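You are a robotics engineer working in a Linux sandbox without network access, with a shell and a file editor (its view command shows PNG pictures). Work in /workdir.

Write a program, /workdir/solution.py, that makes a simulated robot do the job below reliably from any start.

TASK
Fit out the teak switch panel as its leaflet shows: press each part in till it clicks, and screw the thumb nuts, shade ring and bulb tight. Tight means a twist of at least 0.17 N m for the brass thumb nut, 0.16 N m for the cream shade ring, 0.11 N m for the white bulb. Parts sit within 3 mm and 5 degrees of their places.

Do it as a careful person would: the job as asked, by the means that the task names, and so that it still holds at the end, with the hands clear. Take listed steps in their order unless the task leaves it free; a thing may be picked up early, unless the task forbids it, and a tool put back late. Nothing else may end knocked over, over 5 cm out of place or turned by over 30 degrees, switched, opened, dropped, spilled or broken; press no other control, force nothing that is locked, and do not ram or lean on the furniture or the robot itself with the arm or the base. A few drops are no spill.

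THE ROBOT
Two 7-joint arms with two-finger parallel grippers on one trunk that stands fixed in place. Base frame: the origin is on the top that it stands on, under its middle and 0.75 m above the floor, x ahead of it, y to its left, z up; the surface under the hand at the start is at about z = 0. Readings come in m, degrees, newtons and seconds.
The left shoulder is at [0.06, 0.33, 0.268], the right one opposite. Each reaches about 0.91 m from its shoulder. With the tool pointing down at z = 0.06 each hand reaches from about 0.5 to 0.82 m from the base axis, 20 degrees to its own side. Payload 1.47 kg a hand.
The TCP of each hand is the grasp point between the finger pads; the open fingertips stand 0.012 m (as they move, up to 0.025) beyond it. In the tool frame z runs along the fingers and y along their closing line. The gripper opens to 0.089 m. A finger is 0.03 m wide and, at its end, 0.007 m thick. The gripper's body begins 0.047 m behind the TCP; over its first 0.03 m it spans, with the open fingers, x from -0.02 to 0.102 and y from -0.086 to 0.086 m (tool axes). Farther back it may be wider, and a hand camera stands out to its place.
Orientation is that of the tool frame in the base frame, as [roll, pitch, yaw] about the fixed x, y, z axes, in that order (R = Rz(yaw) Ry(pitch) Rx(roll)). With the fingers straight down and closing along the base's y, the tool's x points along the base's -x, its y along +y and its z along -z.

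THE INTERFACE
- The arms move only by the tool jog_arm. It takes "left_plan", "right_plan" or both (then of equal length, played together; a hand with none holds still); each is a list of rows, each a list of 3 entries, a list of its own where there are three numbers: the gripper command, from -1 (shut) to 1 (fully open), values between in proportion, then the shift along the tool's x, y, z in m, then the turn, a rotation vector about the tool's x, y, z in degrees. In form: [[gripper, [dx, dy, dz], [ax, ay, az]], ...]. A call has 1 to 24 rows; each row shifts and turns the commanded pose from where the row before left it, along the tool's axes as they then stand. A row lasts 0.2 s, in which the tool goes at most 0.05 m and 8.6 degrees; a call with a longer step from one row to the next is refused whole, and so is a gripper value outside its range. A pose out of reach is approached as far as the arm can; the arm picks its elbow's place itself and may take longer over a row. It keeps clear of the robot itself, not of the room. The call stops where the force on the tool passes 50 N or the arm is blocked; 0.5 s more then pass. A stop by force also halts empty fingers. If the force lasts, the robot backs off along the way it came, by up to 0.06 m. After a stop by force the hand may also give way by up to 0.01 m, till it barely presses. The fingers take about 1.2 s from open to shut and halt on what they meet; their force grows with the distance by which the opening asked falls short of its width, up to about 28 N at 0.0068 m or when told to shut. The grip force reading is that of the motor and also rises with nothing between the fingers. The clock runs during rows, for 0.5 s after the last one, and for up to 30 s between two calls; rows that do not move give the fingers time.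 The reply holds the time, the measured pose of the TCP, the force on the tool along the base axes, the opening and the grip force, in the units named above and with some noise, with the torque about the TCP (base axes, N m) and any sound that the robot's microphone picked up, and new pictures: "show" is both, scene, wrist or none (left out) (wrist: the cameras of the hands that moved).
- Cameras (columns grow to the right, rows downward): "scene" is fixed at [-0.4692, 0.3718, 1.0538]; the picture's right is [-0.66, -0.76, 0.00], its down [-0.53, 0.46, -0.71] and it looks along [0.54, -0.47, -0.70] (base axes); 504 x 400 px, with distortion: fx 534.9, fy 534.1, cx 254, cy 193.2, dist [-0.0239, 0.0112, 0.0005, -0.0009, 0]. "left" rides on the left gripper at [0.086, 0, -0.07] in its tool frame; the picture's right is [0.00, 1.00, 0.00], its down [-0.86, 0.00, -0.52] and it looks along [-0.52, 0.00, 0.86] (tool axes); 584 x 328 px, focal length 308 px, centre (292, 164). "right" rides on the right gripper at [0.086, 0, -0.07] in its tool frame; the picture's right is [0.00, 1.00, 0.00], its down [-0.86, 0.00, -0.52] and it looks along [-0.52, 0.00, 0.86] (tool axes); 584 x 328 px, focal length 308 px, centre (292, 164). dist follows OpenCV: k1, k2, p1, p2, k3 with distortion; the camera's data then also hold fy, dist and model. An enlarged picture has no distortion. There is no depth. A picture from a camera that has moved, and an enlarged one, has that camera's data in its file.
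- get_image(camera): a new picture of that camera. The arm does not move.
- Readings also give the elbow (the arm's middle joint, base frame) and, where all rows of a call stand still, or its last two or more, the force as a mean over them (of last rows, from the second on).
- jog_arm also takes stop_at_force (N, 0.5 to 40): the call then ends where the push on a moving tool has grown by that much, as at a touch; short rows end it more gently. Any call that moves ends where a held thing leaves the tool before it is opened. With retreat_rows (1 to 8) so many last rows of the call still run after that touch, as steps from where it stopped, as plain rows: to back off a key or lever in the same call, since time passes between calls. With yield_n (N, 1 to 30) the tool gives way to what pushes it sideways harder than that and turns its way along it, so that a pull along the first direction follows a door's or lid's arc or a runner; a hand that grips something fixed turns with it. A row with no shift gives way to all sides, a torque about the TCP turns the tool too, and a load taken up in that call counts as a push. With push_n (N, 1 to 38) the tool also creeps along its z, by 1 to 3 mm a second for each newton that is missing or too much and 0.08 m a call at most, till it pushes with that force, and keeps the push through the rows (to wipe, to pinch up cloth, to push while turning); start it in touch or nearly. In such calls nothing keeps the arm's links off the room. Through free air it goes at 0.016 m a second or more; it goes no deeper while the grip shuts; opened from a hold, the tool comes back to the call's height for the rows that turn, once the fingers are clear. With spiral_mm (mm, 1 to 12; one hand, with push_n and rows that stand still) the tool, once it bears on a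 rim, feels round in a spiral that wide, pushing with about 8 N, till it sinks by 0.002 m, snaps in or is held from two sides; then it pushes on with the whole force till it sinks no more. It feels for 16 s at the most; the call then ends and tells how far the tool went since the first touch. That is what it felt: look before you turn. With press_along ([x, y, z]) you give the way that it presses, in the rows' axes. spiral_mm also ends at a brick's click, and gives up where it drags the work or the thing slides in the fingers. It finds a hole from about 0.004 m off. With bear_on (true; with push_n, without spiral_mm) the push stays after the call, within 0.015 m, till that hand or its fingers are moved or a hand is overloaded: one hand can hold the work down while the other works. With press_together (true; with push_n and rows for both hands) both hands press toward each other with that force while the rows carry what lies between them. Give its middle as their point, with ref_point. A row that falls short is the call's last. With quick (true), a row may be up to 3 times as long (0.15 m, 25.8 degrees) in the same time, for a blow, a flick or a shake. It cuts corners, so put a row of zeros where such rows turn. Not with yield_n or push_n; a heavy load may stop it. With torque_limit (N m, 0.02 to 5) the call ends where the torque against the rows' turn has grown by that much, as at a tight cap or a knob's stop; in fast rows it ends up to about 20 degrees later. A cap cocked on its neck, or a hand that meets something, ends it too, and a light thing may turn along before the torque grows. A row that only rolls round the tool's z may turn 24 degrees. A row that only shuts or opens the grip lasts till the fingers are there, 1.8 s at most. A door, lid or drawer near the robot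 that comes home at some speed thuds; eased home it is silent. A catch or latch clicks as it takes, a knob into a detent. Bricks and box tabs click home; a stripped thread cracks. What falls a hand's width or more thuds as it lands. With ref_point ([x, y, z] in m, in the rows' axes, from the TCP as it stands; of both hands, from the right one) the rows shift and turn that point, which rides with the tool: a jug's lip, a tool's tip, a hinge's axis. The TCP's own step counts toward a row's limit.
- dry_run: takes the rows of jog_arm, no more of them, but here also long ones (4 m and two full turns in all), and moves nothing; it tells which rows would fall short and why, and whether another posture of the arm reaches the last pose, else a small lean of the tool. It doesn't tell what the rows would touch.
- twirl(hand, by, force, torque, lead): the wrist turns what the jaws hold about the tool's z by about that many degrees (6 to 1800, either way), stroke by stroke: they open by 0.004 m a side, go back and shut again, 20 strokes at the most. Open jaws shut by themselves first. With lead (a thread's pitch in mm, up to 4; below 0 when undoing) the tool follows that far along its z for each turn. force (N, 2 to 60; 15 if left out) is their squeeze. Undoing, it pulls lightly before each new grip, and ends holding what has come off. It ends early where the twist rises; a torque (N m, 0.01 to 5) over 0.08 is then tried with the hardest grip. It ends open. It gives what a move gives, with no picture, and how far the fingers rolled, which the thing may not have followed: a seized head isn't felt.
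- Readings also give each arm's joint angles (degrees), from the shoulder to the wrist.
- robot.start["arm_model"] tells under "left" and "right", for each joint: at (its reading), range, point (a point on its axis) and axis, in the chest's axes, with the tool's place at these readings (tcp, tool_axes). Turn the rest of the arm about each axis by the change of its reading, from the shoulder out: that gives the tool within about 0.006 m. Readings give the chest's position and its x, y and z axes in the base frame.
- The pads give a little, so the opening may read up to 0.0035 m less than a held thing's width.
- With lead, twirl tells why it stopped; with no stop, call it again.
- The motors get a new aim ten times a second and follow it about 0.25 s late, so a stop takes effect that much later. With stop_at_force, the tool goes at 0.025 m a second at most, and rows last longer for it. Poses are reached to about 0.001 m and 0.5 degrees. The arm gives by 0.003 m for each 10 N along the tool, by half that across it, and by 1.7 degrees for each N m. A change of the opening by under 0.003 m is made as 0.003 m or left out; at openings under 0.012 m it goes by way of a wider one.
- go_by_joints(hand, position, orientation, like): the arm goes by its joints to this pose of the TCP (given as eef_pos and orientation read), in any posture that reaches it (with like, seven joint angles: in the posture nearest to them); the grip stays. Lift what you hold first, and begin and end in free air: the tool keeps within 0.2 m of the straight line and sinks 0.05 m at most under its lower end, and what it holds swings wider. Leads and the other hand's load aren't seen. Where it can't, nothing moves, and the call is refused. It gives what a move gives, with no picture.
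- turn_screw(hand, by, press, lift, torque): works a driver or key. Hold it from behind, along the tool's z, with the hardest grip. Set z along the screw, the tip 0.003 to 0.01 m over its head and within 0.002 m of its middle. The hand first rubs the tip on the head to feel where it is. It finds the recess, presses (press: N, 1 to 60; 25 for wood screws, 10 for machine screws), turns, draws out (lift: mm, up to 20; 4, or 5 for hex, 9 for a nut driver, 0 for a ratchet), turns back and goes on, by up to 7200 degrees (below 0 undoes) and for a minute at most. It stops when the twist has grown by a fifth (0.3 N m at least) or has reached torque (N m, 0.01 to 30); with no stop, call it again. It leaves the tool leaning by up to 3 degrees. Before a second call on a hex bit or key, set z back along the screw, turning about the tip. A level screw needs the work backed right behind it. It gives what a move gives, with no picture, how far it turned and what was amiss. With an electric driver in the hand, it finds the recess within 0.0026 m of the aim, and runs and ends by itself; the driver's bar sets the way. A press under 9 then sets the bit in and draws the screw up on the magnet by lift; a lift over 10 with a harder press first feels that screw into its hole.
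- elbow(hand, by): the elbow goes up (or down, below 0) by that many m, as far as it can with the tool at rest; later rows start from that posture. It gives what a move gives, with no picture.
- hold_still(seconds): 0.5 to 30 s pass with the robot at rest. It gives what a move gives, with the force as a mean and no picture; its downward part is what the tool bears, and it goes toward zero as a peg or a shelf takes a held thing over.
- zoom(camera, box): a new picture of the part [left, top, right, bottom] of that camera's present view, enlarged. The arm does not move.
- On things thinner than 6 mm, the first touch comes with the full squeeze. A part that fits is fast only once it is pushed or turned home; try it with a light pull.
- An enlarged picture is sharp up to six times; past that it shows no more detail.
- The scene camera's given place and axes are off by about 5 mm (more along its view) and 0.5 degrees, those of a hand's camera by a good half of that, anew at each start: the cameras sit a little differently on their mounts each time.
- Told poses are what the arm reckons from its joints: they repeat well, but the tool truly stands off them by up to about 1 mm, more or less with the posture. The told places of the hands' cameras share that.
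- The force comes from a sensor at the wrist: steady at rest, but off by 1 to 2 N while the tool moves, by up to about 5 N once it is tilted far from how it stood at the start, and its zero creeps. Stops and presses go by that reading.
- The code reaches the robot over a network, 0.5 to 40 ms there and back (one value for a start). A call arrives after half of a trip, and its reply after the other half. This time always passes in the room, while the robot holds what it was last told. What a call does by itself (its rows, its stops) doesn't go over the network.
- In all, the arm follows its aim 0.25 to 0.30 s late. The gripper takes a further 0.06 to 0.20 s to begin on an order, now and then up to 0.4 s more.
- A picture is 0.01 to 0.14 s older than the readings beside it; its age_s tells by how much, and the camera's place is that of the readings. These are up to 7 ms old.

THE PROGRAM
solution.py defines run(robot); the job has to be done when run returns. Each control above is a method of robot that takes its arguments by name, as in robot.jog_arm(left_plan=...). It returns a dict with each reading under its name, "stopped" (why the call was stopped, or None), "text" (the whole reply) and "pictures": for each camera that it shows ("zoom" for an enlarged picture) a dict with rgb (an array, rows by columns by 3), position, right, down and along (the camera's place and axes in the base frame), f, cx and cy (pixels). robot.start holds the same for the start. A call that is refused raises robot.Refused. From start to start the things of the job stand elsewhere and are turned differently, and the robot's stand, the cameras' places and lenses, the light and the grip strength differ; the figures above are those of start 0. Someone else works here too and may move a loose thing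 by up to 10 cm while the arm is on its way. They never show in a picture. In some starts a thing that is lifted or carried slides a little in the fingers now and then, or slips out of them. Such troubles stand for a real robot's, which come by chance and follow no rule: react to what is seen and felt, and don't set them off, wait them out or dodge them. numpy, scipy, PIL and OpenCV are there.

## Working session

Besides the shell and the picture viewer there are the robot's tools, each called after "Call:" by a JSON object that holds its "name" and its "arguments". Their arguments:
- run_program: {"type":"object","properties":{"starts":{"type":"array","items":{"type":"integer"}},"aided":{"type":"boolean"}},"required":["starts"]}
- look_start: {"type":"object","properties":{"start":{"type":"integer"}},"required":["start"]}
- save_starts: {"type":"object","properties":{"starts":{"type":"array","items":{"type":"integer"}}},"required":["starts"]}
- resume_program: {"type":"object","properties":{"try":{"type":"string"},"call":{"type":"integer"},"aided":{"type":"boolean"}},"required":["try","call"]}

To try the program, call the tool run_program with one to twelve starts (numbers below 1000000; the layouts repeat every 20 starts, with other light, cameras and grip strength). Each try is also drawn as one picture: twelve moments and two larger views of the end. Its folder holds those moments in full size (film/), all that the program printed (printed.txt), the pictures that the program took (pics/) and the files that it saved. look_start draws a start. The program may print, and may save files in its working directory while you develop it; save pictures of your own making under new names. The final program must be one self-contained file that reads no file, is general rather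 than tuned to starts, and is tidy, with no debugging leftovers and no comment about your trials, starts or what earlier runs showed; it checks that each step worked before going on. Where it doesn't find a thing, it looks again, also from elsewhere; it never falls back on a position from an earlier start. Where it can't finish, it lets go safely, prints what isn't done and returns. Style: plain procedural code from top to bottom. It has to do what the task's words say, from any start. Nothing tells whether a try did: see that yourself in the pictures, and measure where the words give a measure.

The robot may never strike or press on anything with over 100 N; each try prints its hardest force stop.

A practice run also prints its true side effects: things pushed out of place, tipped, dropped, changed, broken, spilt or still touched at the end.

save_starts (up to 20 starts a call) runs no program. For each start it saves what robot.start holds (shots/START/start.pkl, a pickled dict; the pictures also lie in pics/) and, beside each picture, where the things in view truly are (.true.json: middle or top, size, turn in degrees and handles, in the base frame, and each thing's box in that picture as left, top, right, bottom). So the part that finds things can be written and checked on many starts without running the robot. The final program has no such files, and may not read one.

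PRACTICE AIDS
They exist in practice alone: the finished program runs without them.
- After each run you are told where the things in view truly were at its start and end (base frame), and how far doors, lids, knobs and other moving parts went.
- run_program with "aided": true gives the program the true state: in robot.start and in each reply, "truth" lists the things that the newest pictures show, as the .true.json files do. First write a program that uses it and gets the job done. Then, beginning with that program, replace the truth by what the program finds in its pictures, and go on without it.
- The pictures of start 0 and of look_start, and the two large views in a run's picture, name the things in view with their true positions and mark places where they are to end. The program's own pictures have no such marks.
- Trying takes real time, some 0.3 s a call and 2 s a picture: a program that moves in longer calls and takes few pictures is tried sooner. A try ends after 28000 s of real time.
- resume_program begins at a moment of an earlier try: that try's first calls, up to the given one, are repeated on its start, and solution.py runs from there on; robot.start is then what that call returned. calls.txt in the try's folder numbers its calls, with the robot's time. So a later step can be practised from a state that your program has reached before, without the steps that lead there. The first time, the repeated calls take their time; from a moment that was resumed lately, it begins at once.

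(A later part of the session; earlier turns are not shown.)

```bash
cd /workdir/dev; cat l0.py; cat d0.py
```

```text
from d0 import *

# ---------------------------------------------------------------- looking round

PICTURE = [0, 0, 584, 328]
STRAIGHT_DOWN = -31
SURVEY = {"left": (0.04, 0.27, 0.50), "right": (-0.17, -0.40, -0.62, -0.84)}


def snap(hand):
    """A view from a hand's camera. It is taken as an enlargement, which has no distortion."""
    hold(hand, 1)
    state["aim"][hand] = tool_pose(hand)
    reply = state["robot"].zoom(camera=hand, box=PICTURE)
    view = make_view(reply["pictures"]["zoom"], hand, tool_pose(hand), finger_gap(hand))
    keep_shot(reply, view)  # DEV
    return view


def aimed(hand, place, distance, bearing, tilt):
    """The tool's pose at which the hand's camera looks at a place from that far."""
    tool = turn("z", bearing) @ turn("y", tilt) @ turn("x", 180)
    return shift(*(place - carried(tool @ state["mount"][hand], [0, 0, distance]))) @ tool


def look_poses(place, distance, hands):
    """Poses from which a hand has a free view down on a place, best first."""
    obstacles = surroundings()
    patch = place + np.vstack([circle(35, 0)[::4], [[0, 0, 0]]])
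    tall = [(shape, pose) for shape, pose in obstacles if shape["high"][2] > 0.2]

    def hindrance(option):
        if clearance(carried(option["tool"], np.vstack(gripper_points(WIDEST, WIDEST))), obstacles, 0.02) < 0.015:
            return np.inf
        eye = (option["tool"] @ state["mount"][option["hand"]])[:3, 3]
        hidden = np.any([hidden_by(shape, pose, eye, patch, 0) for shape, pose in tall], 0)
        return 8 * hidden.mean() + crowding(option["hand"], option["tool"], gripper_points(WIDEST, WIDEST), obstacles)

    options = []
    for hand, bearing, tilt, more in itertools.product(hands, range(0, 360, 20), (STRAIGHT_DOWN, -16, 0), (0, 0.05)):
        tool = aimed(hand, place, distance + more, bearing, tilt)
        options.append({"hand": hand, "tool": tool, "cost": ((tilt - STRAIGHT_DOWN) / 20) ** 2 + 30 * more
                        + 1.2 * (hand != state["busy"]) + apart(tool, state["aim"][hand])[1] / 300})
    return cheapest_first(options, lambda option: strain_at(option["hand"], option["tool"]), hindrance)


def view_from(hand, tool, lowest=0.0):
    """Takes a hand to a pose and gives its view from there; None if it can't get there."""
    if not state["held"]:
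        state["grip"][hand] = 1.0
    try:
        use(hand)
        travel(hand, tool, lowest)
    except Setback as trouble:
        log("NO VIEW", trouble)  # DEV
        return None
    if not state["held"] and finger_gap(hand) < WIDEST - 0.003:
        set_fingers(hand, WIDEST)
    return snap(hand)


def view_of(place, distance):
    hands = [state["held"]["hand"]] if state["held"] else HANDS
    for option in itertools.islice(look_poses(place, distance, hands), 0, 12, 2):
        view = view_from(option["hand"], option["tool"])
        if view:
            return view
    raise Setback("no hand can look there")


def survey_views():
    """Views straight down on all of the table."""
    views = []
    for hand, stops in SURVEY.items():
        for y in stops:
            views.append(view_from(hand, aimed(hand, np.array([0.31, y, 0]), 0.4, -90, STRAIGHT_DOWN), 0.23))
    return [view for view in views if view]


def fit_mount(hand, views):
    """Finds how a hand's camera really sits, from views of the board from several sides. Tells whether they agree."""
    board, told = the("board"), state["told mount"][hand]
    posed = free_pose(BOARD, board["pose"], (8, 8, 0, 0, 0, 1.5))

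    def mount(amounts):
        return told @ step_pose(amounts[:6] * np.repeat([0.003, np.radians(0.3)], 3))

    def arrange(amounts):
        return [view["camera"] @ inverse(view["tool"] @ mount(amounts)) @ posed(amounts[6:]) for view in views]

    amounts, share, _ = fit_edges([(BOARD, view, view["robot"]) for view in views], arrange, 9,
                                  (9, 8, 7, 6, 5, 4, 3, 2, 1.5, 1.5, 1, 1))
    log("MOUNT", hand, len(views), amounts.round(2), round(share, 2))  # DEV
    if share < 0.35:
        return False
    state["mount"][hand], board["pose"] = mount(amounts), posed(amounts[6:])
    return True


def calibrate(hand, overviews):
    """Looks at the board from several sides, so that this hand's camera can guide parts into it."""
    board = the("board")["pose"]
    along = np.clip(carried(inverse(board), SHOULDER[hand])[0], -0.09, 0.09)
    tools = []
    for option in look_poses(carried(board, [along, 0, BOARD_TOP * MM]), 0.21, [hand]):
        if option["cost"] > 7 or len(tools) == 4:
            break
        if all(apart(option["tool"], other)[1] > 65 for other in tools):
            tools.append(option["tool"])
    if len(tools) < 3:
        return
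    views = [view_from(hand, tool, 0.18) for tool in sorted(tools, key=lambda tool: polar(hand, tool)[3])]
    views = [view for view in views if view]
    if len(views) >= 3 and fit_mount(hand, views + [view for view in overviews if view["hand"] == hand]):
        state["calibrated"].append(hand)
        for view in overviews:
            view["camera"] = view["tool"] @ state["mount"][view["hand"]]


def explained(views):
    """The table's cells that known things hide in any of the views."""
    return np.any([from_above(view, sum(silhouette(view, *item) for item in surroundings())) for view in views], 0)


def take_stock(views, zone):
    """Replaces what is known of the loose things in a zone of the table by what these views show."""
    def inside(thing):
        return zone[footprint(thing)].mean() > 0.5 if footprint(thing).any() else False

    bare = seen_as("table", views)
    forget([thing for thing in loose_parts() if inside(thing)])
    doubtful = [thing for thing in state["things"] if thing["kind"] == "clutter" and inside(thing)]
    forget(doubtful)
    find_parts(views, zone)
    clear = bare | grown(explained(views), 2)
    state["things"] += [thing for thing in doubtful if clear[footprint(thing)].mean() < 0.6]
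    state["bare"] |= bare


def mark_clutter(views):
    """Adds what is neither table nor a known thing as a thing to keep clear of; a wide one may also be tall."""
    seen = np.any([from_above(view, view["open"]) for view in views], 0)
    unknown = seen & state["top"] & ~state["bare"] & ~grown(explained(views), 3)
    for places in patches(grown(grown(unknown, -1), 1), 0.00012):
        height = 0.16 if len(places) * CELL ** 2 > 0.002 else 0.03
        state["things"].append(clutter(np.vstack([places, places + height * UP]), "clutter"))


def survey():
    """Finds the table's edge, the stands, the board and all that lies about, and calibrates the cameras."""
    views = survey_views()
    if not views:
        raise Setback("the table can't be looked at")
    state["bare"] = seen_as("table", views)
    state["top"] = table_top(state["bare"])
    stands = find_stands(seen_as("white", views) & ~state["bare"] & state["top"])
    board = find_flat("board", views)
    if not board:
        raise Setback("the board isn't to be seen")
    state["things"] = [dict(board, seat=np.eye(4))] + stands
    for hand in HANDS[::-1]:
        calibrate(hand, views)
    if not state["calibrated"]:
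        raise Setback("no camera could be calibrated")
    state["things"] += [thing for thing in (find_flat("rack", views), find_flat("cover strip", views)) if thing]
    take_stock(views, work_zone())
    mark_clutter(views)


def work_zone():
    return state["top"] & (np.abs(CELLS[..., 1] - the("board")["pose"][1, 3]) < 0.66)


def look_at(place, distance=0.22):
    """Takes a fresh look at what lies round a place. Returns the view."""
    view = view_of(place, distance)
    for thing in state["things"]:
        if thing["kind"] in ("rack", "cover strip") and "seat" not in thing and shows(view, thing, 20):
            seen = rated(thing["kind"], thing["pose"], [view], [~view["open"]], (6, 4, 3, 2, 1.5, 1))
            thing.update(seen if seen["sure"] > 0.3 else {"sure": 0.0})
    take_stock([view], near_cells(place, 0.42 * distance) & grown(from_above(view, view["open"]), -3) & state["top"]
               | near_cells(place, 0.04))
    return view


def fit_board(view, reaches):
    """Follows the board, with what sits on it, to where a view shows it. Returns the share of their edges seen."""
    fixed = [thing for thing in state["things"] if "seat" in thing]
    posed = free_pose(BOARD, fixed[0]["pose"], (5, 5, 0, 0, 0, 1))
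    hiding = view["robot"] + [(thing["shape"], thing["pose"]) for thing in fixed + loose_parts()]
    if state["held"]:
        hiding.append((dict(state["held"]["thing"]["shape"], halo=MM), view["tool"] @ inverse(state["held"]["hold"])))
    amounts, share, _ = fit_edges([(thing["shape"], view, hiding) for thing in fixed],
                                  lambda amounts: [posed(amounts) @ thing["seat"] for thing in fixed], 3, reaches)
    log("BOARD", (amounts * [5, 5, 1]).round(2), round(share, 2))  # DEV
    if share > 0.3:
        move_board(posed(amounts))
    return share


def move_board(pose):
    for thing in state["things"]:
        if "seat" in thing:
            thing["pose"] = pose @ thing["seat"]


def fit_held(view):
    """Finds how the held part really sits between the fingers. Returns the share of its edges seen."""
    held = state["held"]
    shape, pose = held["thing"]["shape"], view["tool"] @ inverse(held["hold"])
    spread = (3, 0.7, 1.5, 4 if held["thing"]["kind"] == "bulb" else 0, 4, 0)
    fits = []
    for along, deeper, pitch in [(0, 0, 0), *itertools.product((0, -5, 5), (0, 5), (0, -12, 12, -24, 24))]:
        slid = view["tool"] @ shift(along * MM, 0, deeper * MM + 0.01) @ turn("y", pitch) @ shift(z=-0.01)
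        fits.append(fit_shape(shape, slid @ inverse(held["hold"]), [view], spread, axes=view["tool"],
                              reaches=(6, 5, 4, 3, 2, 1.5, 1, 1)))
        if fits[0][1] > 0.5:
            break
    best, share, _ = max(fits, key=lambda fit: fit[1] - 15 * apart(fit[0], pose)[0] - apart(fit[0], pose)[1] / 300)
    step = pose_step(inverse(view["tool"]) @ best @ shift(*shape["middle"]) @ inverse(inverse(view["tool"]) @ pose @ shift(*shape["middle"])))  # DEV
    log("HELD", held["thing"]["kind"], (carried(inverse(view["tool"]) @ best, shape["middle"]) - carried(inverse(held["hold"]), shape["middle"])).round(5) * 1000, np.degrees(step[3:]).round(1), round(share, 2), len(fits))  # DEV
    held["hold"] = inverse(best) @ view["tool"]
    return share
from v0 import *

# ---------------------------------------------------------------- finding things

PAD = 170
COARSE_HEIGHT = 0.38


def coloured(view, colour):
    if colour not in view:
        view[colour] = (cv2.inRange(view["tints"], *COLOURS[colour]) > 0) & view["open"]
    return view[colour]


def coarse_maps(view, colour):
    """Nine maps (0 to 100, with a blank rim) at the scale of a picture from COARSE_HEIGHT: how clear an edge is across
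    each of eight directions, and where the colour lies. Returns them with the factor by which the view was shrunk."""
    factor = min(1.0, view["camera"][2, 3] * 308 / view["f"] / COARSE_HEIGHT)

    def shrunk(layer):
        return cv2.resize(layer.astype(np.float32), None, fx=factor, fy=factor, interpolation=cv2.INTER_AREA)

    def rimmed(layer):
        return np.pad(100 * cv2.GaussianBlur(np.where(shrunk(view["open"]) > 0.9, layer, 0.3), (0, 0), 1), PAD,
                      constant_values=30).astype(np.int16)

    if "edges" not in view:
        dx, dy = (cv2.Sobel(shrunk(view["tones"]), cv2.CV_32F, *order) / 8 for order in ((1, 0), (0, 1)))
        slopes = [np.sum((dx * np.cos(a) + dy * np.sin(a)) ** 2, 2) for a in np.arange(8) * np.pi / 8]
        view["edges"] = [rimmed(slopes[k] / (slopes[k] + 2 * slopes[k - 4] + 36)) for k in range(8)]
    if ("coarse", colour) not in view:
        view["coarse", colour] = rimmed(shrunk(coloured(view, colour)))
    return view["edges"] + [view["coarse", colour]], factor


def slide_shape(kind, pose, view, span):
    """Slides a shape by up to span pixels to where edges and colour match best. Returns the match and the pose."""
    shape = kind["shape"]
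    maps, factor = coarse_maps(view, kind["colour"])
    middle = carried(pose, shape["middle"])
    size = shape["radius"] * scale_at(view, middle)
    points, directions = seen_edges(shape, pose, view, spacing=max(3 / factor, size / 8))
    if len(points) < 8:
        return 0.0, pose
    pixels, across = edge_pixels(view, pose, points[:200], directions[:200])
    ways = np.round(np.arctan2(across[:, 1], across[:, 0]) / (np.pi / 8)).astype(int) % 8
    inner = pixels[::3] + 0.15 * (pixels_of(view, middle) - pixels[::3])
    spots = np.round((np.vstack([pixels, inner]) + 0.5) * factor - 0.5).astype(int) + PAD
    span = int(span * factor)
    stride = 1 + span // 40
    total = sum(maps[way][v - span:v + span + 1:stride, u - span:u + span + 1:stride]
                for way, (u, v) in zip([*ways, *[8] * len(inner)], spots))
    row, column = np.unravel_index(total.argmax(), total.shape)
    place = places_of(view, pixels_of(view, middle) + (np.array([column, row]) * stride - span) / factor, middle[2])
    return total.max() / len(spots) / 100, shift(*(place - middle)) @ pose


def scale_at(view, place):
    """Pixels to a metre at this place."""
    return view["f"] / max(carried(inverse(view["camera"]), place)[2], 0.01)


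def shows(view, thing, margin=0):
    pixel = pixels_of(view, middle_of(thing))
    return in_picture(view, pixel, margin) and view["open"][int(pixel[1]), int(pixel[0])]


def covered(view, things, margin):
    """Which pixels show the robot or these things; of a thing to stand on, only its holes and what rises from it."""
    mask = np.zeros(view["open"].shape, np.uint8)
    for thing in things:
        shape = thing["shape"]
        if thing["kind"] in state["decks"]:
            holes = {"bodies": [{"points": outline} for outline in shape["marks"]]}
            mask |= grown(silhouette(view, shape, thing["pose"]), 6) & coloured(view, KINDS[thing["kind"]]["colour"])
            mask |= grown(silhouette(view, holes, thing["pose"]), 2) & coloured(view, "dark")
            shape = {"bodies": shape["bodies"][1:]}
        mask |= silhouette(view, shape, thing["pose"])
    return grown(mask, margin) | ~view["open"]


def likeness(thing, views, taken):
    """How well a thing's colour fills its outline in the views and stays within it (0 to 1)."""
    kind = KINDS[thing["kind"]]
    counts = np.zeros(6)
    for view, hidden in zip(views, taken):
        outline = silhouette(view, thing["shape"], thing["pose"])
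        left, top, width, height = cv2.boundingRect(outline)
        box = np.s_[max(top - 6, 0):top + height + 6, max(left - 6, 0):left + width + 6]
        outline, free, own = outline[box], ~hidden[box], coloured(view, kind["colour"])[box]
        inner, rim = grown(outline, -1) & free, grown(outline, 5) & ~grown(outline, 1) & free
        counts += [np.count_nonzero(mask) for mask in (inner, inner & own, rim, rim & own,
                   inner & coloured(view, "blue")[box], inner & ~own & coloured(view, "table")[box])]
    inner, filled, rim, spilt, blue, bare = counts
    dotted = thing["kind"] == "fuse carrier" and thing["pose"][2, 2] > 0.9
    dots = 1 if (blue > 0.015 * inner) == dotted else 0.6
    solid = kind.get("solid", 0.8)
    gaps = 1 - min(1, 2.5 * bare / (inner + 1)) * (solid > 0.65)
    return min(1, filled / (inner + 1) / solid) * (1 - spilt / (rim + 1)) * gaps * dots


def deck_under(place):
    """The height of what there is to stand on at this place."""
    heights = [0.0]
    for thing in state["things"]:
        if thing["kind"] in state["decks"]:
            if np.all(np.abs(carried(inverse(thing["pose"]), place)[:2]) < thing["shape"]["high"][:2]):
                heights.append(thing["pose"][2, 3] + KINDS[thing["kind"]]["deck"] * MM)
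    return max(heights)


def guesses_at(name, view, pixel, span):
    """The best matching poses of a kind of thing near a pixel, a few for each way it can lie."""
    shape = KINDS[name]["shape"]
    found = []
    for rest, headings in RESTS[name]:
        height = carried(rest, shape["middle"])[2]
        deck = 0 if "deck" in KINDS[name] else deck_under(places_of(view, pixel, height + 0.01))
        spot = shift(*places_of(view, pixel, height + deck)[:2], deck)
        slid = sorted((slide_shape(KINDS[name], spot @ turn("z", angle) @ rest, view, span) for angle in headings),
                      key=lambda guess: -guess[0])
        found += slid[:2 if found else 4]
    best = max(match for match, _ in found)
    return [pose for match, pose in found if match > max(0.25, 0.75 * best)]


def rated(name, pose, views, taken, reaches=(3, 2, 1.5, 1)):
    """A thing of this kind fitted to the views from this pose on, with how sure that is."""
    kind = KINDS[name]
    thing = {"kind": name, "shape": kind["shape"], "pose": pose}
    thing["pose"], share, _ = fit_shape(kind["shape"], pose, views, (6, 6, 0, 0, 0, 8), reaches=reaches)
    thing["share"] = share  # DEV
    usual = abs(pose[2, 2] - RESTS[name][0][0][2, 2]) < 0.3 and abs(pose[2, 0]) < 0.5
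    thing["sure"] = share * likeness(thing, views, taken) * (1 if usual else 0.85)
    return thing


def blurred(mask, pixels):
    size = 2 * int(1.2 * pixels) + 1
    return cv2.blur(cv2.blur(mask.astype(np.float32), (size, size)), (size, size))


def summit(heights):
    """The pixel with the greatest value, and that value."""
    _, most, _, pixel = cv2.minMaxLoc(heights)
    return np.array(pixel, float), most


def disc(view, pixel, radius):
    return cv2.circle(np.zeros(view["open"].shape, np.uint8), (int(pixel[0]), int(pixel[1])), int(radius), 1, -1) > 0


def find_flat(name, views):
    """The board, the rack or the strip, from views that look straight down; None if it isn't there."""
    kind = KINDS[name]
    found = []
    for view in views:
        own = [other for other in views if other["hand"] == view["hand"]]
        radius = kind["shape"]["radius"] * view["f"] / view["camera"][2, 3]
        mass = blurred(coloured(view, kind["colour"]), 0.45 * radius)
        for _ in range(2):
            pixel, most = summit(mass)
            mass[disc(view, pixel, 1.2 * radius)] = 0
            pixel = np.clip(pixel, view["centre"] - [150, 20], view["centre"] + [150, 20])
            for pose in guesses_at(name, view, pixel, 150)[:2] if most > 0.3 * kind["solid"] else []:
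                found.append(rated(name, pose, own, [~other["open"] for other in own]))
    best = max(found, key=lambda thing: thing["sure"], default=None)
    return best if best and best["sure"] > 0.35 else None


def identify(pixel, views, taken):
    """What part lies round a pixel of the first view, with the other likely guesses; None if it is like no part."""
    view = views[0]
    scale = scale_at(view, places_of(view, pixel, 0.02))
    guesses = []
    for name in PARTS:
        kind = KINDS[name]
        radius = kind["shape"]["radius"] * scale
        mass = blurred(coloured(view, kind["colour"]) & ~taken[0], 0.45 * radius)
        peak, most = summit(mass * disc(view, pixel, 0.8 * radius))
        for pose in guesses_at(name, view, peak, int(0.9 * radius)) if most > 0.3 * kind.get("solid", 1) else []:
            guess = rated(name, pose, views, taken)
            if silhouette(view, kind["shape"], guess["pose"])[disc(view, pixel, 3)].any():
                guesses.append(guess)
    guesses.sort(key=lambda guess: -guess["sure"])
    if not guesses or guesses[0]["sure"] < 0.25:
        return None
    return dict(guesses[0], guesses=[guess for guess in guesses if guess["sure"] > 0.6 * guesses[0]["sure"]])


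def find_parts(views, zone):
    """Adds to the known things the parts that these views from above show in a zone of the table's cells."""
    taken = [covered(view, state["things"], 3) for view in views]
    left, merits = [], []
    for view, hidden in zip(views, taken):
        rows, columns = np.indices(hidden.shape)
        places = places_of(view, np.dstack([columns, rows]), 0.0)
        cells = (places[..., 1::-1] - CELLS[0, 0, 1::-1]) / CELL
        inside = cv2.remap(zone.astype(np.uint8), cells.astype(np.float32), None, cv2.INTER_NEAREST) > 0
        left.append(np.any([coloured(view, KINDS[name]["colour"]) for name in PARTS], 0) & inside & ~hidden)
        room = cv2.distanceTransform(np.pad(view["open"], 1).astype(np.uint8), cv2.DIST_L2, 3)[1:-1, 1:-1]
        steep = view["camera"][2, 3] / np.linalg.norm(places - view["camera"][:3, 3], axis=2)
        merits.append((np.minimum(room + 10, 45) * steep).astype(np.float32))
    for _ in range(120):
        masses = [blurred(mask, 0.005 * view["f"] / view["camera"][2, 3]) for view, mask in zip(views, left)]
        peaks = [summit(np.where(mass > 0.5, mass * merit, 0)) for mass, merit in zip(masses, merits)]
        first = int(np.argmax([most for _, most in peaks]))
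        pixel, most = peaks[first]
        if most == 0:
            break
        place = places_of(views[first], pixel, 0.015)
        own = [first] + [k for k, view in enumerate(views) if k != first and view["hand"] == views[first]["hand"]
                         and in_picture(view, pixels_of(view, place))]
        thing = identify(pixel, [views[k] for k in own], [taken[k] for k in own])
        log("SPOT", place, thing and (thing["kind"], round(thing["sure"], 2)))  # DEV
        if thing and all(np.linalg.norm(middle_of(thing) - middle_of(other)) > 0.017 for other in loose_parts()):
            state["things"].append(thing)
        for k, view in enumerate(views):
            left[k] &= ~disc(view, pixels_of(view, place), 0.012 * scale_at(view, place))
            if thing:
                outline = silhouette(view, thing["shape"], thing["pose"])
                left[k] &= ~grown(outline, 4)
                taken[k] |= grown(outline, 1)


# ---------------------------------------------------------------- a map of the table

CELL = 0.003
CELLS = np.stack(np.meshgrid(np.arange(-0.03, 0.66, CELL), np.arange(-1.1, 0.8, CELL), [0.0], indexing="ij"), -1)[:, :, 0]


def from_above(view, mask):
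    """A mask of a view, laid on the cells of the table's plane."""
    return cv2.remap(mask.astype(np.uint8), pixels_of(view, CELLS).astype(np.float32), None, cv2.INTER_NEAREST) > 0


def seen_as(colour, views):
    return np.any([from_above(view, coloured(view, colour)) for view in views], 0)


def patches(mask, least):
    """The cell places of each connected patch of at least that area (m2)."""
    _, labels = cv2.connectedComponents(mask.astype(np.uint8))
    return [CELLS[labels == k] for k in np.flatnonzero(np.bincount(labels.ravel()) * CELL ** 2 > least) if k > 0]


def clutter(points, name):
    return {"kind": name, "shape": make_shape([points]), "pose": np.eye(4)}


def table_top(bare):
    """The cells that belong to the table: it ends to the right where no more wood is seen."""
    wooden = np.convolve(bare.mean(0) > 0.2, np.ones(25), "same") > 24.5
    return np.broadcast_to(np.arange(len(wooden)) >= wooden.argmax() - 12, bare.shape)


def find_stands(sheets):
    """The leaflets on their sloping stands: wide white patches that rise from the far side of the table."""
    stands = []
    for places in patches(grown(grown(sheets & (CELLS[..., 0] > 0.35), 2), -2), 0.006):
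        rows, counts = np.unique(places[:, 0], return_counts=True)
        front = rows[np.argmax(counts > 0.5 * np.percentile(counts, 70))] - CELL
        low, high = places[places[:, 0] > front + 0.12, 1].min(initial=9), places[places[:, 0] > front + 0.12, 1].max(initial=-9)
        if high - low > 0.03:
            stands.append(clutter(np.array([[front + x, y, z] for y in (low, high)
                                            for x, z in ((0, 0), (0, 0.01), (0.145, 0.26), (0.25, 0))]), "stand"))
    return stands


def footprint(thing):
    """The table's cells under a thing."""
    corners = (carried(thing["pose"], thing["shape"]["points"])[:, 1::-1] - CELLS[0, 0, 1::-1]) / CELL
    return cv2.fillConvexPoly(np.zeros(CELLS.shape[:2], np.uint8), cv2.convexHull(corners.round().astype(np.int32)), 1) > 0


def near_cells(place, radius):
    return np.linalg.norm(CELLS[..., :2] - place[:2], axis=2) < radius


def free_spots(thing, towards):
    """Places on bare table, well apart, where a part could be set down, each with a cost."""
    free = state["bare"] & state["top"] & (CELLS[..., 0] > 0.1) & (CELLS[..., 0] < 0.56)
    free = grown(grown(free, 1), -1)
    for other in state["things"]:
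        free &= ~footprint(other) if other is not thing else True
    room = cv2.distanceTransform(np.pad(free, 1).astype(np.uint8), cv2.DIST_L2, 3)[1:-1, 1:-1] * CELL
    room -= thing["shape"]["radius"]
    awkward = np.min([np.abs(np.linalg.norm(CELLS[..., :2] - SHOULDER[hand][:2], axis=2) - 0.36) for hand in HANDS], 0)
    cost = 3 * np.exp(-room / 0.025) + (awkward / 0.15) ** 2 + 2 * np.linalg.norm(CELLS[..., :2] - towards[:2], axis=2)
    cost[room < 0.008] = np.inf
    spots = []
    while len(spots) < 12 and np.isfinite(cost.min()):
        cell = np.unravel_index(cost.argmin(), cost.shape)
        spots.append((CELLS[cell], cost[cell]))
        cost[near_cells(CELLS[cell], 0.08)] = np.inf
    return spots
```

```bash
cd /workdir/dev; cat v0.py; cat t10.py | head -60; ls /workdir/runs | tail -30; ls /workdir/shots | head -30
```

```text
from c0 import *

# ---------------------------------------------------------------- pictures


def told_camera(picture):
    camera = shift(*picture["position"])
    axes = np.stack([picture["right"], picture["down"], picture["along"]], 1)
    camera[:3, :3] = Rotation.from_matrix(axes).as_matrix()
    return camera


def pixels_of(view, points):
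    local = carried(inverse(view["camera"]), points)
    return view["centre"] + view["f"] * local[..., :2] / np.maximum(local[..., 2:], 1e-3)


def places_of(view, pixels, height):
    """Where the rays through these pixels meet the level plane at that height."""
    rays = (np.asarray(pixels) - view["centre"]) / view["f"] @ view["camera"][:3, :2].T + view["camera"][:3, 2]
    eye = view["camera"][:3, 3]
    return eye + rays * (height - eye[2]) / np.minimum(rays[..., 2:], -0.01)


def in_picture(view, pixels, margin=3):
    return np.all((pixels > margin) & (pixels < np.array(view["tones"].shape[1::-1]) - 1 - margin), -1)


def silhouette(view, shape, pose):
    mask = np.zeros(view["tones"].shape[:2], np.uint8)
    for body in shape["bodies"]:
        points = carried(pose, body["points"])
        points = points[carried(inverse(view["camera"]), points)[:, 2] > 0.01]
        if len(points) > 2:
            corners = np.clip(pixels_of(view, points), -4000, 4000) * 8
            cv2.fillConvexPoly(mask, cv2.convexHull(corners.astype(np.int32)), 1, shift=3)
    return mask


def grown(mask, pixels):
    size = 2 * int(abs(pixels)) + 1
    return (cv2.dilate if pixels > 0 else cv2.erode)(mask.astype(np.uint8), np.ones((size, size), np.uint8)) > 0


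def make_view(picture, hand, tool, gap):
    """A picture with its camera, what of the robot stands in it, and its tints: how much lighter, warmer and greener
    than the table each pixel is."""
    rgb = picture["rgb"].astype(np.float32)
    state["mount"].setdefault(hand, inverse(tool) @ told_camera(picture))  # DEV
    view = {"tones": cv2.GaussianBlur(np.sqrt(rgb + 4) * 16, (0, 0), 0.8), "hand": hand, "tool": tool,
            "camera": tool @ state["mount"][hand], "f": picture["f"],
            "centre": np.array([picture["cx"], picture["cy"]]) - 0.5, "robot": [(finger_shape(gap), tool)] + trunk()}
    view["rgb"] = picture["rgb"]  # DEV
    view["open"] = ~grown(sum(silhouette(view, *item) for item in view["robot"]), 2)
    mixes = np.array([[1 / 3, 1 / 3, 1 / 3], [1, 0, -1], [-0.5, 1, -0.5]], np.float32)
    tints = np.log(cv2.GaussianBlur(rgb, (0, 0), 0.8) + 6) @ mixes.T
    samples = tints[::3, ::3][view["open"][::3, ::3]]
    table = state["table tint"].get(hand, np.median(samples, 0))
    for _ in range(4):
        alike = np.sum(((samples - table) / [0.5, 0.14, 0.035]) ** 2, 1) < 1
        if alike.mean() > 0.08:
            table = np.median(samples[alike], 0)
    state["table tint"].setdefault(hand, table)
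    view["tints"] = tints - table.astype(np.float32)
    view["tt"] = table  # DEV
    return view


# ---------------------------------------------------------------- fitting shapes to pictures


def hidden_by(shape, pose, eye, points, grow):
    """Which points have the shape, grown by so much, between them and the eye."""
    back = inverse(pose)
    eye, points = carried(back, eye), carried(back, points)
    rays = points - eye
    reach = np.clip(rays @ (shape["middle"] - eye) / np.sum(rays * rays, 1), 0, 1)
    near = np.linalg.norm(eye + rays * reach[:, None] - shape["middle"], axis=1) < shape["radius"] + 0.004
    hidden = np.zeros(len(points), bool)
    for body in shape["bodies"] if near.any() else []:
        normals = body["planes"][:, :3]
        outside = normals @ eye + body["planes"][:, 3] - grow
        rate = rays[near] @ normals.T
        crossing = -outside / np.where(np.abs(rate) < 1e-12, 1e-12, rate)
        enters = np.where(rate < 0, crossing, 0).max(1)
        leaves = np.where(rate >= 0, crossing, 1).min(1)
        hidden[near] |= enters < np.minimum(leaves, 1)
    return hidden


def seen_edges(shape, pose, view, others=(), spacing=4.0):
    """Points along the shape's visible edges and the edges' directions, in the shape's own frame."""
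    eye = view["camera"][:3, 3]
    start, end, left, right = shape["edges"].transpose(1, 0, 2)
    sight = carried(inverse(pose), eye) - (start + end) / 2
    distance = np.linalg.norm(sight, axis=1)
    faces_left, faces_right = np.sum(sight * left, 1) > 0, np.sum(sight * right, 1) > 0
    shown = (faces_left != faces_right) | (shape["sharp"] & faces_left)
    start, run, sight, distance = start[shown], (end - start)[shown], sight[shown], distance[shown]
    length = np.linalg.norm(np.cross(run, sight), axis=1) * view["f"] / distance ** 2
    ends = np.cumsum(length)
    at = np.arange(spacing / 2, length.sum(), spacing)
    edge = np.searchsorted(ends, at)
    points = start[edge] + run[edge] * (1 - (ends[edge] - at) / length[edge])[:, None]
    world = carried(pose, points)
    keep = in_picture(view, pixels_of(view, world))
    for other, other_pose in [(shape, pose), *others]:
        if keep.any():
            keep[keep] = ~hidden_by(other, other_pose, eye, world[keep], other.get("halo", -0.15 * MM))
    return points[keep], (run / np.linalg.norm(run, axis=1)[:, None])[edge][keep]


def edge_pixels(view, pose, points, directions):
    """Where edge points lie in the picture, and the unit vectors across the edges there."""
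    pixels = pixels_of(view, carried(pose, points))
    along = pixels_of(view, carried(pose, points + directions * 1e-4)) - pixels
    along /= np.linalg.norm(along, axis=1)[:, None] + 1e-12
    return pixels, np.stack([-along[:, 1], along[:, 0]], 1)


def nearest_edges(view, pixels, across, reach):
    """For each point, how far across the nearest clear edge lies (px) and how clear it is (0 to 1)."""
    half = int(np.ceil(2 * reach)) + 3
    steps = np.arange(-half, half + 1.0)
    along = np.stack([across[:, 1], -across[:, 0]], 1)
    lines = pixels[:, None] + across[:, None] * steps[None, :, None]
    profile = sum(cv2.remap(view["tones"], (lines + along[:, None] * side).astype(np.float32), None,
                            cv2.INTER_LINEAR, borderMode=cv2.BORDER_REPLICATE) for side in (-1.5, 0, 1.5)) / 3
    slope = np.linalg.norm(profile[:, 2:] - profile[:, :-2], axis=2) / 2
    before, here, after = slope[:, :-2], slope[:, 1:-1], slope[:, 2:]
    offsets = steps[2:-2] + np.clip((before - after) / (2 * (before - 2 * here + after) - 1e-6), -0.5, 0.5)
    clear = np.where((here > before) & (here >= after), here ** 2 / (here ** 2 + 6.0 ** 2), 0)
    best = np.argmax(clear * np.exp(-0.5 * (offsets / reach) ** 2), 1)
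    rows = np.arange(len(pixels))
    return offsets[rows, best], clear[rows, best]


def fit_edges(sights, arrange, count, reaches):
    """Finds the count amounts (1 is a likely size) for which arrange(amounts) lays all edges on those in the pictures.

    A sight is a shape, a view and what may hide it; arrange gives for each its pose as seen from the view's camera.
    Returns the amounts, the share of the edges that the pictures show, and the number of edge points.
    """
    amounts = np.zeros(count)
    for number, reach in enumerate(reaches):
        poses = arrange(amounts)
        if number % 2 == 0:
            edges = [seen_edges(shape, pose, view, others) for (shape, view, others), pose in zip(sights, poses)]
        nudged = [arrange(amounts + 1e-3 * unit) for unit in np.eye(count)]
        rows = []
        for k, ((_, view, _), (points, directions)) in enumerate(zip(sights, edges)):
            if len(points) > 3:
                pixels, across = edge_pixels(view, poses[k], points, directions)
                rates = [np.sum((pixels_of(view, carried(moved[k], points)) - pixels) * across, 1) * 1e3 for moved in nudged]
                rows.append(np.stack([*nearest_edges(view, pixels, across, reach), *rates], 1))
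        if not rows:
            return amounts, 0.0, 0
        rows = np.vstack(rows)
        offsets, clear, rates = rows[:, 0], rows[:, 1], rows[:, 2:]
        change = np.zeros(count)
        for _ in range(3):
            weights = 0.5 * clear / (1 + ((offsets - rates @ change) / (0.6 * reach)) ** 2) ** 2 / reach ** 2
            change = np.linalg.solve(rates.T @ (rates * weights[:, None]) + np.eye(count),
                                     rates.T @ (weights * offsets) - amounts)
        amounts = amounts + change
    return amounts, np.mean(clear * np.exp(-0.5 * (offsets / 1.5) ** 2)), len(rows)


def free_pose(shape, pose, spread, axes=np.eye(4)):
    """A function from amounts to poses. spread is how far the pose may be off in three shifts (mm) and three turns
    (degrees), about the shape's middle and along the axes; there is an amount for each that isn't 0."""
    steps = np.diag(np.array(spread) * np.repeat([MM, np.pi / 180], 3))[np.array(spread) > 0]
    frame = shift(*carried(pose, shape["middle"]))
    frame[:3, :3] = axes[:3, :3]
    inside = inverse(frame) @ pose
    return lambda amounts: frame @ step_pose(amounts @ steps) @ inside


def fit_shape(shape, pose, views, spread, others=(), reaches=(4, 3, 2, 1.5, 1, 1), axes=np.eye(4)):
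    """Moves a shape onto the edges in some views. Returns its pose, the share of its edges shown, and their number."""
    posed = free_pose(shape, pose, spread, axes)
    amounts, share, number = fit_edges([(shape, view, [*view["robot"], *others]) for view in views],
                                       lambda amounts: [posed(amounts)] * len(views), np.count_nonzero(spread), reaches)
    return posed(amounts), share, number
from data import *
from d0 import *
import time,collections
def fmt(p,th): return f"{p['hand'][0]} c{p['cost']:.0f} w{p['width']*1000:.0f} s{slant(pick_pose(th['pose'],p)):.0f}/{slant(p['goal']@p['hold']):.0f}"+(f" a{p['askew']}" if p['askew'] else '')
for s in eval(sys.argv[1]):
    K,S,F,bare,top=pickle.load(open(f'/workdir/tmp/found{s}.pkl','rb'))
    for t in K+F: t['shape']=KINDS[t['kind']]['shape']
    F=[t for t in F if abs(middle_of(t)[1]-K[0]['pose'][1,3])<0.62]
    for t in F:
        if t['pose'][2,2]<-0.5 or (t['kind'].endswith('module') and t['pose'][2,2]<0.5):
            g=[g for g in t['guesses'] if g['pose'][2,2]>0.9 and g['kind']==t['kind']]
            if g: t['pose']=g[0]['pose']
    F.sort(key=lambda t:-t['sure']+max(0,abs(middle_of(t)[1]-K[0]['pose'][1,3])-0.47)*5)
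    F=[t for i,t in enumerate(F) if all(np.linalg.norm(middle_of(t)-middle_of(u))>0.017 for u in F[:i])]
    state.update(things=K+S+F,bare=bare,top=top,busy='right',calibrated=['right']+['left']*int(K[0]['pose'][1,3]>-0.4))
    B=K[0]['pose']; out=[]; T0=time.time()
    for name,p in [x for st in STEPS for x in st]:
        th=next((t for t in state['things'] if t['kind']==name and 'seat' not in t),None)
        if th is None: out.append('no '+name); continue
        seat=B@shift(*np.array(p)*MM); t0=time.time()
        if name=='cover strip':
            for o in loose_parts():
                if gap_between(o,th)<0.003:
                    pl=next(ferry_plans(o,None,free_spots(o,middle_of(o))),None)
                    out.append('clear '+o['kind']+' '+(fmt(pl,o) if pl else 'FAIL'))
                    if pl: o['pose']=pl['goal']
        pl=next(direct_plans(th,seat),None)
        r=min(np.linalg.norm(middle_of(th)[:2]-SHOULDER[h][:2]) for h in HANDS)
        if pl is None:
            pl=next(ferry_plans(th,seat,free_spots(th,seat[:3,3])),None)
            if pl: out.append(f"ferry {name} r{r:.2f} {fmt(pl,th)} {time.time()-t0:.0f}s")
            else:
                pl=next(direct_plans(th,seat,[o for o in loose_parts() if o is not th]),None)
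                out.append(f"{'BLOCKED' if pl else 'FAIL'} {name} r{r:.2f} {middle_of(th)[:2].round(2)} {time.time()-t0:.0f}s")
        elif pl['cost']>9: out.append(f"hard {name} r{r:.2f} {fmt(pl,th)}")
        if pl: state['busy']=pl['hand']
        th['pose']=seat; th['seat']=1
    print(s,B[:2,3].round(2),f'{time.time()-T0:.0f}s',' | '.join(out),flush=True)
019_start16
019_start2
019_start24
019_start3
019_start6
019_start9
020_start0
020_start10
020_start12
020_start13
020_start14
020_start17
020_start18
020_start19
020_start5
020_start7
021_start0
021_start1
022_start1
022_start10
022_start2
022_start3
022_start4
022_start5
022_start6
022_start7
022_start8
022_start9
023_start7
024_start6
0
1
10
11
12
13
14
15
16
17
18
19
2
3
4
5
6
7
8
9
```

```bash
cd /workdir; ls runs/022_start1 | head -20; grep -v '^  t\|SHOT\|SPOT\|THING\|BOARD\|dry' runs/022_start1/log.txt | cut -c1-170 | sed -n 1,60p; grep -n 'twi' runs/022_start1/log.txt runs/022_start5/log.txt runs/022_start10/log.txt| cut -c1-520
```

```text
calls.txt
film
film.png
log.txt
pics
printed.txt
shots.pkl
solution.py
SETTLE 0.002117147090449145 0.2236067750412148
KEYS ['stopped', 'text', '1.00 times; it has an f, cx and cy of its own', 'truth', 'pictures']
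MOUNT right 8 [-0.15  0.45  2.08  0.62 -0.35  0.49  0.17 -0.14  0.29] 0.82
SETTLE 0.0025670642982765874 0.37402560856195155
MOUNT left 7 [-0.62 -0.35  2.53  0.84 -0.33  1.44 -0.09  0.01 -0.2 ] 0.85
===== ('red module', (-117, -45, 15)) 117 35
LOOK red module [0.175 0.194 0.022] [('red module', 0.75, 1.0, [2.0, 0.0, -0.0], [])]
PLAN red module left seat True c4.0 w46 o57 s12/12 a0 [0.177 0.195 0.022] [0.221 0.1   0.015]
HOVER red module sure 0.76 share 0.76 [-0.605 -0.449  0.   ] 0.2
SETBACK red module the fingers didn't get the red module
LOOK red module [0.176 0.194 0.022] [('red module', 0.71, 1.0, [-54.0, -5.0, 0.0], [])]
PLAN red module left seat True c4.5 w46 o62 s32/32 a0 [0.123 0.189 0.022] [0.221 0.1   0.015]
HOVER red module sure 0.73 share 0.73 [ 0.266 -0.288  0.   ] 1.5
HELD red module [-0.42  0.71  0.46] [-0.   0.6 -0. ] 0.69 1
LINE [ -0.206  -0.438 -23.632] 0.78
HELD red module [-0.11 -0.03  0.36] [-0.  -0.3  0. ] 0.74 1
LINE [-0.357 -0.49   0.53 ] 0.46
LOW [ 0.557 -0.51   3.87 ]
PRESSED [ 0.657 -0.51   0.27 ] 1
SETTLE 0.006862215385719107 0.14142134725090902
SEEN red module [(-0.1, 0.74), (3.0, 0.34), (5.2, 0.22), (11.2, 0.26)]
===== ('white module', (-88, -45, 15)) 216 42
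LOOK white module [0.292 0.287 0.022] [('white module', 0.89, 1.0, [-1.0, -0.0, -0.0], []), ('brown module', 0.6, 1.0, [20.0, -53.0, -0.0], [])]
PLAN white module left seat True c2.3 w46 o62 s12/12 a0 [0.292 0.287 0.022] [0.22  0.071 0.015]
HOVER white module sure 0.59 share 0.68 [0.369 0.31  0.   ] 0.5
HELD white module [ 0.97  0.64 -0.18] [-0.   0.4 -0. ] 0.69 1
LINE [  1.191   0.249 -22.621] 0.33
HELD white module [-0.09  0.01  0.1 ] [0.  0.2 0. ] 0.72 1
LINE [-0.077  0.249 -0.039] 0.52
LOW [ 0.677 -0.049  4.839]
PRESSED [ 0.777 -0.849  0.139] 1
SETTLE 0.010807867504739317 0.7071066932322733
SEEN white module [(0.4, 0.86), (0.5, 0.86), (4.5, 0.52), (10.7, 0.26)]
===== ('white module', (-59, -45, 15)) 254 45
LOOK white module [0.452 0.371 0.022] [('white module', 0.91, 1.0, [-1.0, 0.0, -0.0], [])]
PLAN white module left seat True c2.3 w46 o62 s0/0 a0 [0.452 0.372 0.022] [0.219 0.042 0.015]
HOVER white module sure 0.75 share 0.77 [ 0.715 -0.52   0.   ] 0.2
HELD white module [-0.21  0.66 -0.75] [-0.  -0.2 -0. ] 0.66 1
LINE [ -0.728   0.597 -23.599] 0.5
HELD white module [ 0.17  0.04 -0.16] [0.  0.1 0. ] 0.7 1
LINE [-0.404  1.011 -0.064] 0.35
LOW [0.104 0.189 5.364]
PRESSED [ 0.204 -0.111  0.464] 1
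SETTLE 0.007471278337741143 0.10000000000019954
SEEN white module [(0.5, 0.84), (0.6, 0.84), (7.2, 0.47), (8.1, 0.47)]
===== ('brown module', (-30, -45, 15)) 293 48
LOOK brown module [0.427 0.265 0.022] [('brown module', 0.66, 1.0, [-0.0, -0.0, -0.0], [])]
PLAN brown module left seat True c2.3 w46 o62 s12/12 a0 [0.427 0.265 0.022] [0.218 0.013 0.015]
HOVER brown module sure 0.57 share 0.81 [-0.539  0.054  0.   ] 0.2
HELD brown module [-0.26  0.58  0.41] [-0.   0.9 -0. ] 0.67 1
LINE [  0.349  -0.651 -21.804] 0.75
HELD brown module [ 0.17  0.06 -0.09] [-0.   0.5  0. ] 0.69 1
LINE [-0.031 -0.211 -0.449] 0.7
LOW [ 0.231 -0.489  3.749]
PRESSED [ 0.631 -0.589  0.949] 1
SETTLE 0.00824863625092051 0.400000000006758
SEEN brown module [(0.6, 0.76), (0.7, 0.76), (3.8, 0.47), (11.3, 0.34)]
===== ('white module', (-1, -45, 15)) 324 50
LOOK white module [ 0.093 -0.011  0.022] [('white module', 0.9, 1.0, [0.0, 0.0, -0.0], [])]
PLAN white module left seat True c2.8 w46 o62 s12/12 a0 [ 0.093 -0.011  0.022] [ 0.217 -0.016  0.015]
runs/022_start1/log.txt:585:  t562 twi l 221.3 124.3 93.9 | 178.6 -2.2 107.7 F -0.1 0.3 0.5 T -0.04 0.00 0.00 g 0.0345 0.0 q 89 -34 -40 166 -32 48 -176 {'by': 1800, 'force': 15, 'torque': 0.24, 'lead': 1.0}  ['fingers rolled: 1060.0', 'strokes: 7']
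runs/022_start1/log.txt:586:  t622 twi l 221.2 123.6 91.4 | 178.4 -1.8 107.2 F -0.1 0.3 0.5 T -0.03 0.00 0.01 g 0.0345 0.1 q 88 -34 -40 166 -32 47 -176 {'by': 1800, 'force': 15, 'torque': 0.24, 'lead': 1.0}  ['fingers rolled: 900.0', 'strokes: 6']
runs/022_start1/log.txt:587:  t656 twi l 220.6 124.2 90.8 | -179.8 2.8 -117.2 F -0.2 0.3 0.5 T -0.04 -0.01 0.00 g 0.0345 0.1 q 60 -28 -8 168 -9 41 -57 {'by': 1800, 'force': 15, 'torque': 0.24, 'lead': 1.0} STOP ['fingers rolled: 205.0', 'strokes: 4', 'stopped: the twist at the wrist rose to the torque asked for']
runs/022_start1/log.txt:629:  t753 twi l 214.0 -101.7 93.1 | 179.5 -1.3 97.2 F 0.0 0.3 0.7 T -0.03 0.04 0.01 g 0.0357 0.0 q 7 24 66 127 -31 48 -170 {'by': 1800, 'force': 15, 'torque': 0.24, 'lead': 1.0}  ['fingers rolled: 1070.0', 'strokes: 7']
runs/022_start1/log.txt:630:  t814 twi l 212.7 -101.2 92.9 | 178.9 -1.3 97.6 F -0.1 -0.2 0.7 T 0.02 0.01 0.00 g 0.0345 0.1 q 8 23 65 128 -31 48 -169 {'by': 1800, 'force': 15, 'torque': 0.24, 'lead': 1.0}  ['fingers rolled: 900.0', 'strokes: 6']
runs/022_start1/log.txt:631:  t847 twi l 212.5 -101.6 92.6 | 179.6 1.5 -130.5 F 0.0 0.1 0.7 T -0.02 0.04 0.00 g 0.0345 0.1 q 29 14 43 128 -15 44 -49 {'by': 1800, 'force': 15, 'torque': 0.24, 'lead': 1.0} STOP ['fingers rolled: 205.0', 'strokes: 4', 'stopped: the twist at the wrist rose to the torque asked for']
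runs/022_start1/log.txt:886:  t1172 twi r 296.5 -132.4 70.3 | 179.8 -1.5 28.2 F 0.3 0.3 0.5 T -0.03 0.03 0.00 g 0.0661 0.2 q 31 -14 10 162 4 30 9 {'by': 1800, 'force': 15, 'torque': 0.23, 'lead': 2.0} STOP ['fingers rolled: 692.0', 'strokes: 7', 'stopped: the twist at the wrist rose to the torque asked for']
runs/022_start1/log.txt:970:  t1303 twi r 294.5 -133.3 116.5 | 179.9 -0.5 -92.4 F 0.5 0.3 0.6 T -0.04 0.05 0.01 g 0.0629 0.1 q -4 -30 46 157 28 49 111 {'by': 1800, 'force': 12, 'torque': 0.16, 'lead': 3.0} STOP ['fingers rolled: 678.0', 'strokes: 6', 'stopped: the twist at the wrist rose to the torque asked for']
runs/022_start5/log.txt:638:  t588 twi l 233.9 -209.2 92.7 | 179.4 -1.4 100.0 F 0.6 0.2 0.0 T -0.04 0.09 -0.01 g 0.0343 0.1 q 29 41 53 100 -38 60 -164 {'by': 1800, 'force': 15, 'torque': 0.24, 'lead': 1.0}  ['fingers rolled: 1070.0', 'strokes: 7']
runs/022_start5/log.txt:639:  t649 twi l 234.3 -209.5 90.9 | 178.8 -1.4 99.5 F 0.5 0.4 0.1 T -0.06 0.08 -0.01 g 0.0343 0.1 q 28 43 55 100 -41 61 -163 {'by': 1800, 'force': 15, 'torque': 0.24, 'lead': 1.0}  ['fingers rolled: 900.0', 'strokes: 6']
runs/022_start5/log.txt:640:  t683 twi l 233.3 -208.8 91.1 | -178.9 1.4 -72.7 F 0.3 0.4 0.3 T -0.07 0.05 -0.01 g 0.0343 0.0 q 53 30 22 102 -15 53 10 {'by': 1800, 'force': 15, 'torque': 0.24, 'lead': 1.0} STOP ['fingers rolled: 220.0', 'strokes: 4', 'stopped: the twist at the wrist rose to the torque asked for']
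runs/022_start5/log.txt:694:  t815 twi r 235.0 -435.5 93.5 | 178.3 -0.4 149.5 F 0.0 0.0 0.1 T 0.00 -0.02 0.02 g 0.036 0.1 q -51 -50 25 177 26 54 160 {'by': 1800, 'force': 15, 'torque': 0.24, 'lead': 1.0}  ['fingers rolled: 1020.0', 'strokes: 7']
runs/022_start5/log.txt:695:  t876 twi r 235.2 -435.1 90.0 | 178.5 -0.3 149.0 F -0.4 -0.5 0.0 T 0.07 -0.07 0.03 g 0.0364 0.1 q -54 -50 29 177 30 54 158 {'by': 1800, 'force': 15, 'torque': 0.24, 'lead': 1.0}  ['fingers rolled: 900.0', 'strokes: 6']
runs/022_start5/log.txt:696:  t911 twi r 235.4 -435.2 88.5 | -178.8 0.8 -50.0 F -0.3 -0.4 0.3 T 0.04 -0.06 0.04 g 0.0343 0.1 q -28 -46 -6 178 -4 48 21 {'by': 1800, 'force': 15, 'torque': 0.24, 'lead': 1.0} STOP ['fingers rolled: 247.0', 'strokes: 4', 'stopped: the twist at the wrist rose to the torque asked for']
runs/022_start5/log.txt:917:  t1153 twi r 316.2 -461.2 71.4 | -178.9 1.4 -160.2 F -0.3 -0.3 0.4 T 0.02 -0.06 0.04 g 0.0665 0.0 q -61 -23 39 165 26 34 114 {'by': 1800, 'force': 15, 'torque': 0.23, 'lead': 2.0} STOP ['fingers rolled: 690.0', 'strokes: 6', 'stopped: the twist at the wrist rose to the torque asked for']
runs/022_start5/log.txt:999:  t1274 twi r 315.5 -461.7 117.1 | -179.5 0.3 -157.2 F -0.4 -0.4 0.6 T 0.03 -0.08 0.04 g 0.0627 0.1 q -56 -31 31 162 22 47 114 {'by': 1800, 'force': 12, 'torque': 0.16, 'lead': 3.0} STOP ['fingers rolled: 690.0', 'strokes: 6', 'stopped: the twist at the wrist rose to the torque asked for']
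runs/022_start10/log.txt:613:  t590 twi r 243.8 -115.4 93.5 | 179.8 -0.9 -148.2 F -0.3 0.0 -1.2 T -0.01 -0.04 -0.01 g 0.0345 0.0 q 2 -34 53 162 38 48 169 {'by': 1800, 'force': 15, 'torque': 0.24, 'lead': 1.0}  ['fingers rolled: 1140.0', 'strokes: 7']
runs/022_start10/log.txt:614:  t667 twi r 243.2 -116.4 90.5 | 178.8 -0.4 -78.5 F 0.1 -0.1 -0.6 T 0.02 0.01 -0.01 g 0.0348 0.1 q 12 -28 41 163 27 44 108 {'by': 1800, 'force': 15, 'torque': 0.24, 'lead': 1.0} STOP ['fingers rolled: 1044.0', 'strokes: 8', 'stopped: the twist at the wrist rose to the torque asked for']
runs/022_start10/log.txt:655:  t762 twi r 250.3 -340.2 91.6 | 179.9 0.9 -149.3 F 0.5 0.5 -0.4 T -0.08 0.07 0.00 g 0.0345 0.0 q -21 -58 26 180 27 57 128 {'by': 1800, 'force': 15, 'torque': 0.24, 'lead': 1.0}  ['fingers rolled: 1140.0', 'strokes: 7']
runs/022_start10/log.txt:656:  t823 twi r 282.6 -337.0 113.8 | 179.7 0.8 -155.7 F 0.3 0.4 0.0 T -0.07 0.05 0.00 g 0.0 18.4 q -35 -54 39 172 37 60 126 {'by': 1800, 'force': 15, 'torque': 0.24, 'lead': 1.0} STOP ['fingers rolled: 547.0', 'strokes: 6', 'stopped: the grip shut on nothing']
runs/022_start10/log.txt:657:  t825 twi r 282.6 -337.0 113.8 | 179.7 0.8 -155.7 F 0.4 0.5 0.0 T -0.07 0.05 0.00 g 0.0 17.8 q -35 -54 39 172 37 60 126 {'by': 1800, 'force': 15, 'torque': 0.24, 'lead': 1.0} STOP ['fingers rolled: 0.0', 'strokes: 0', 'stopped: the jaws are shut, and hold nothing']
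```

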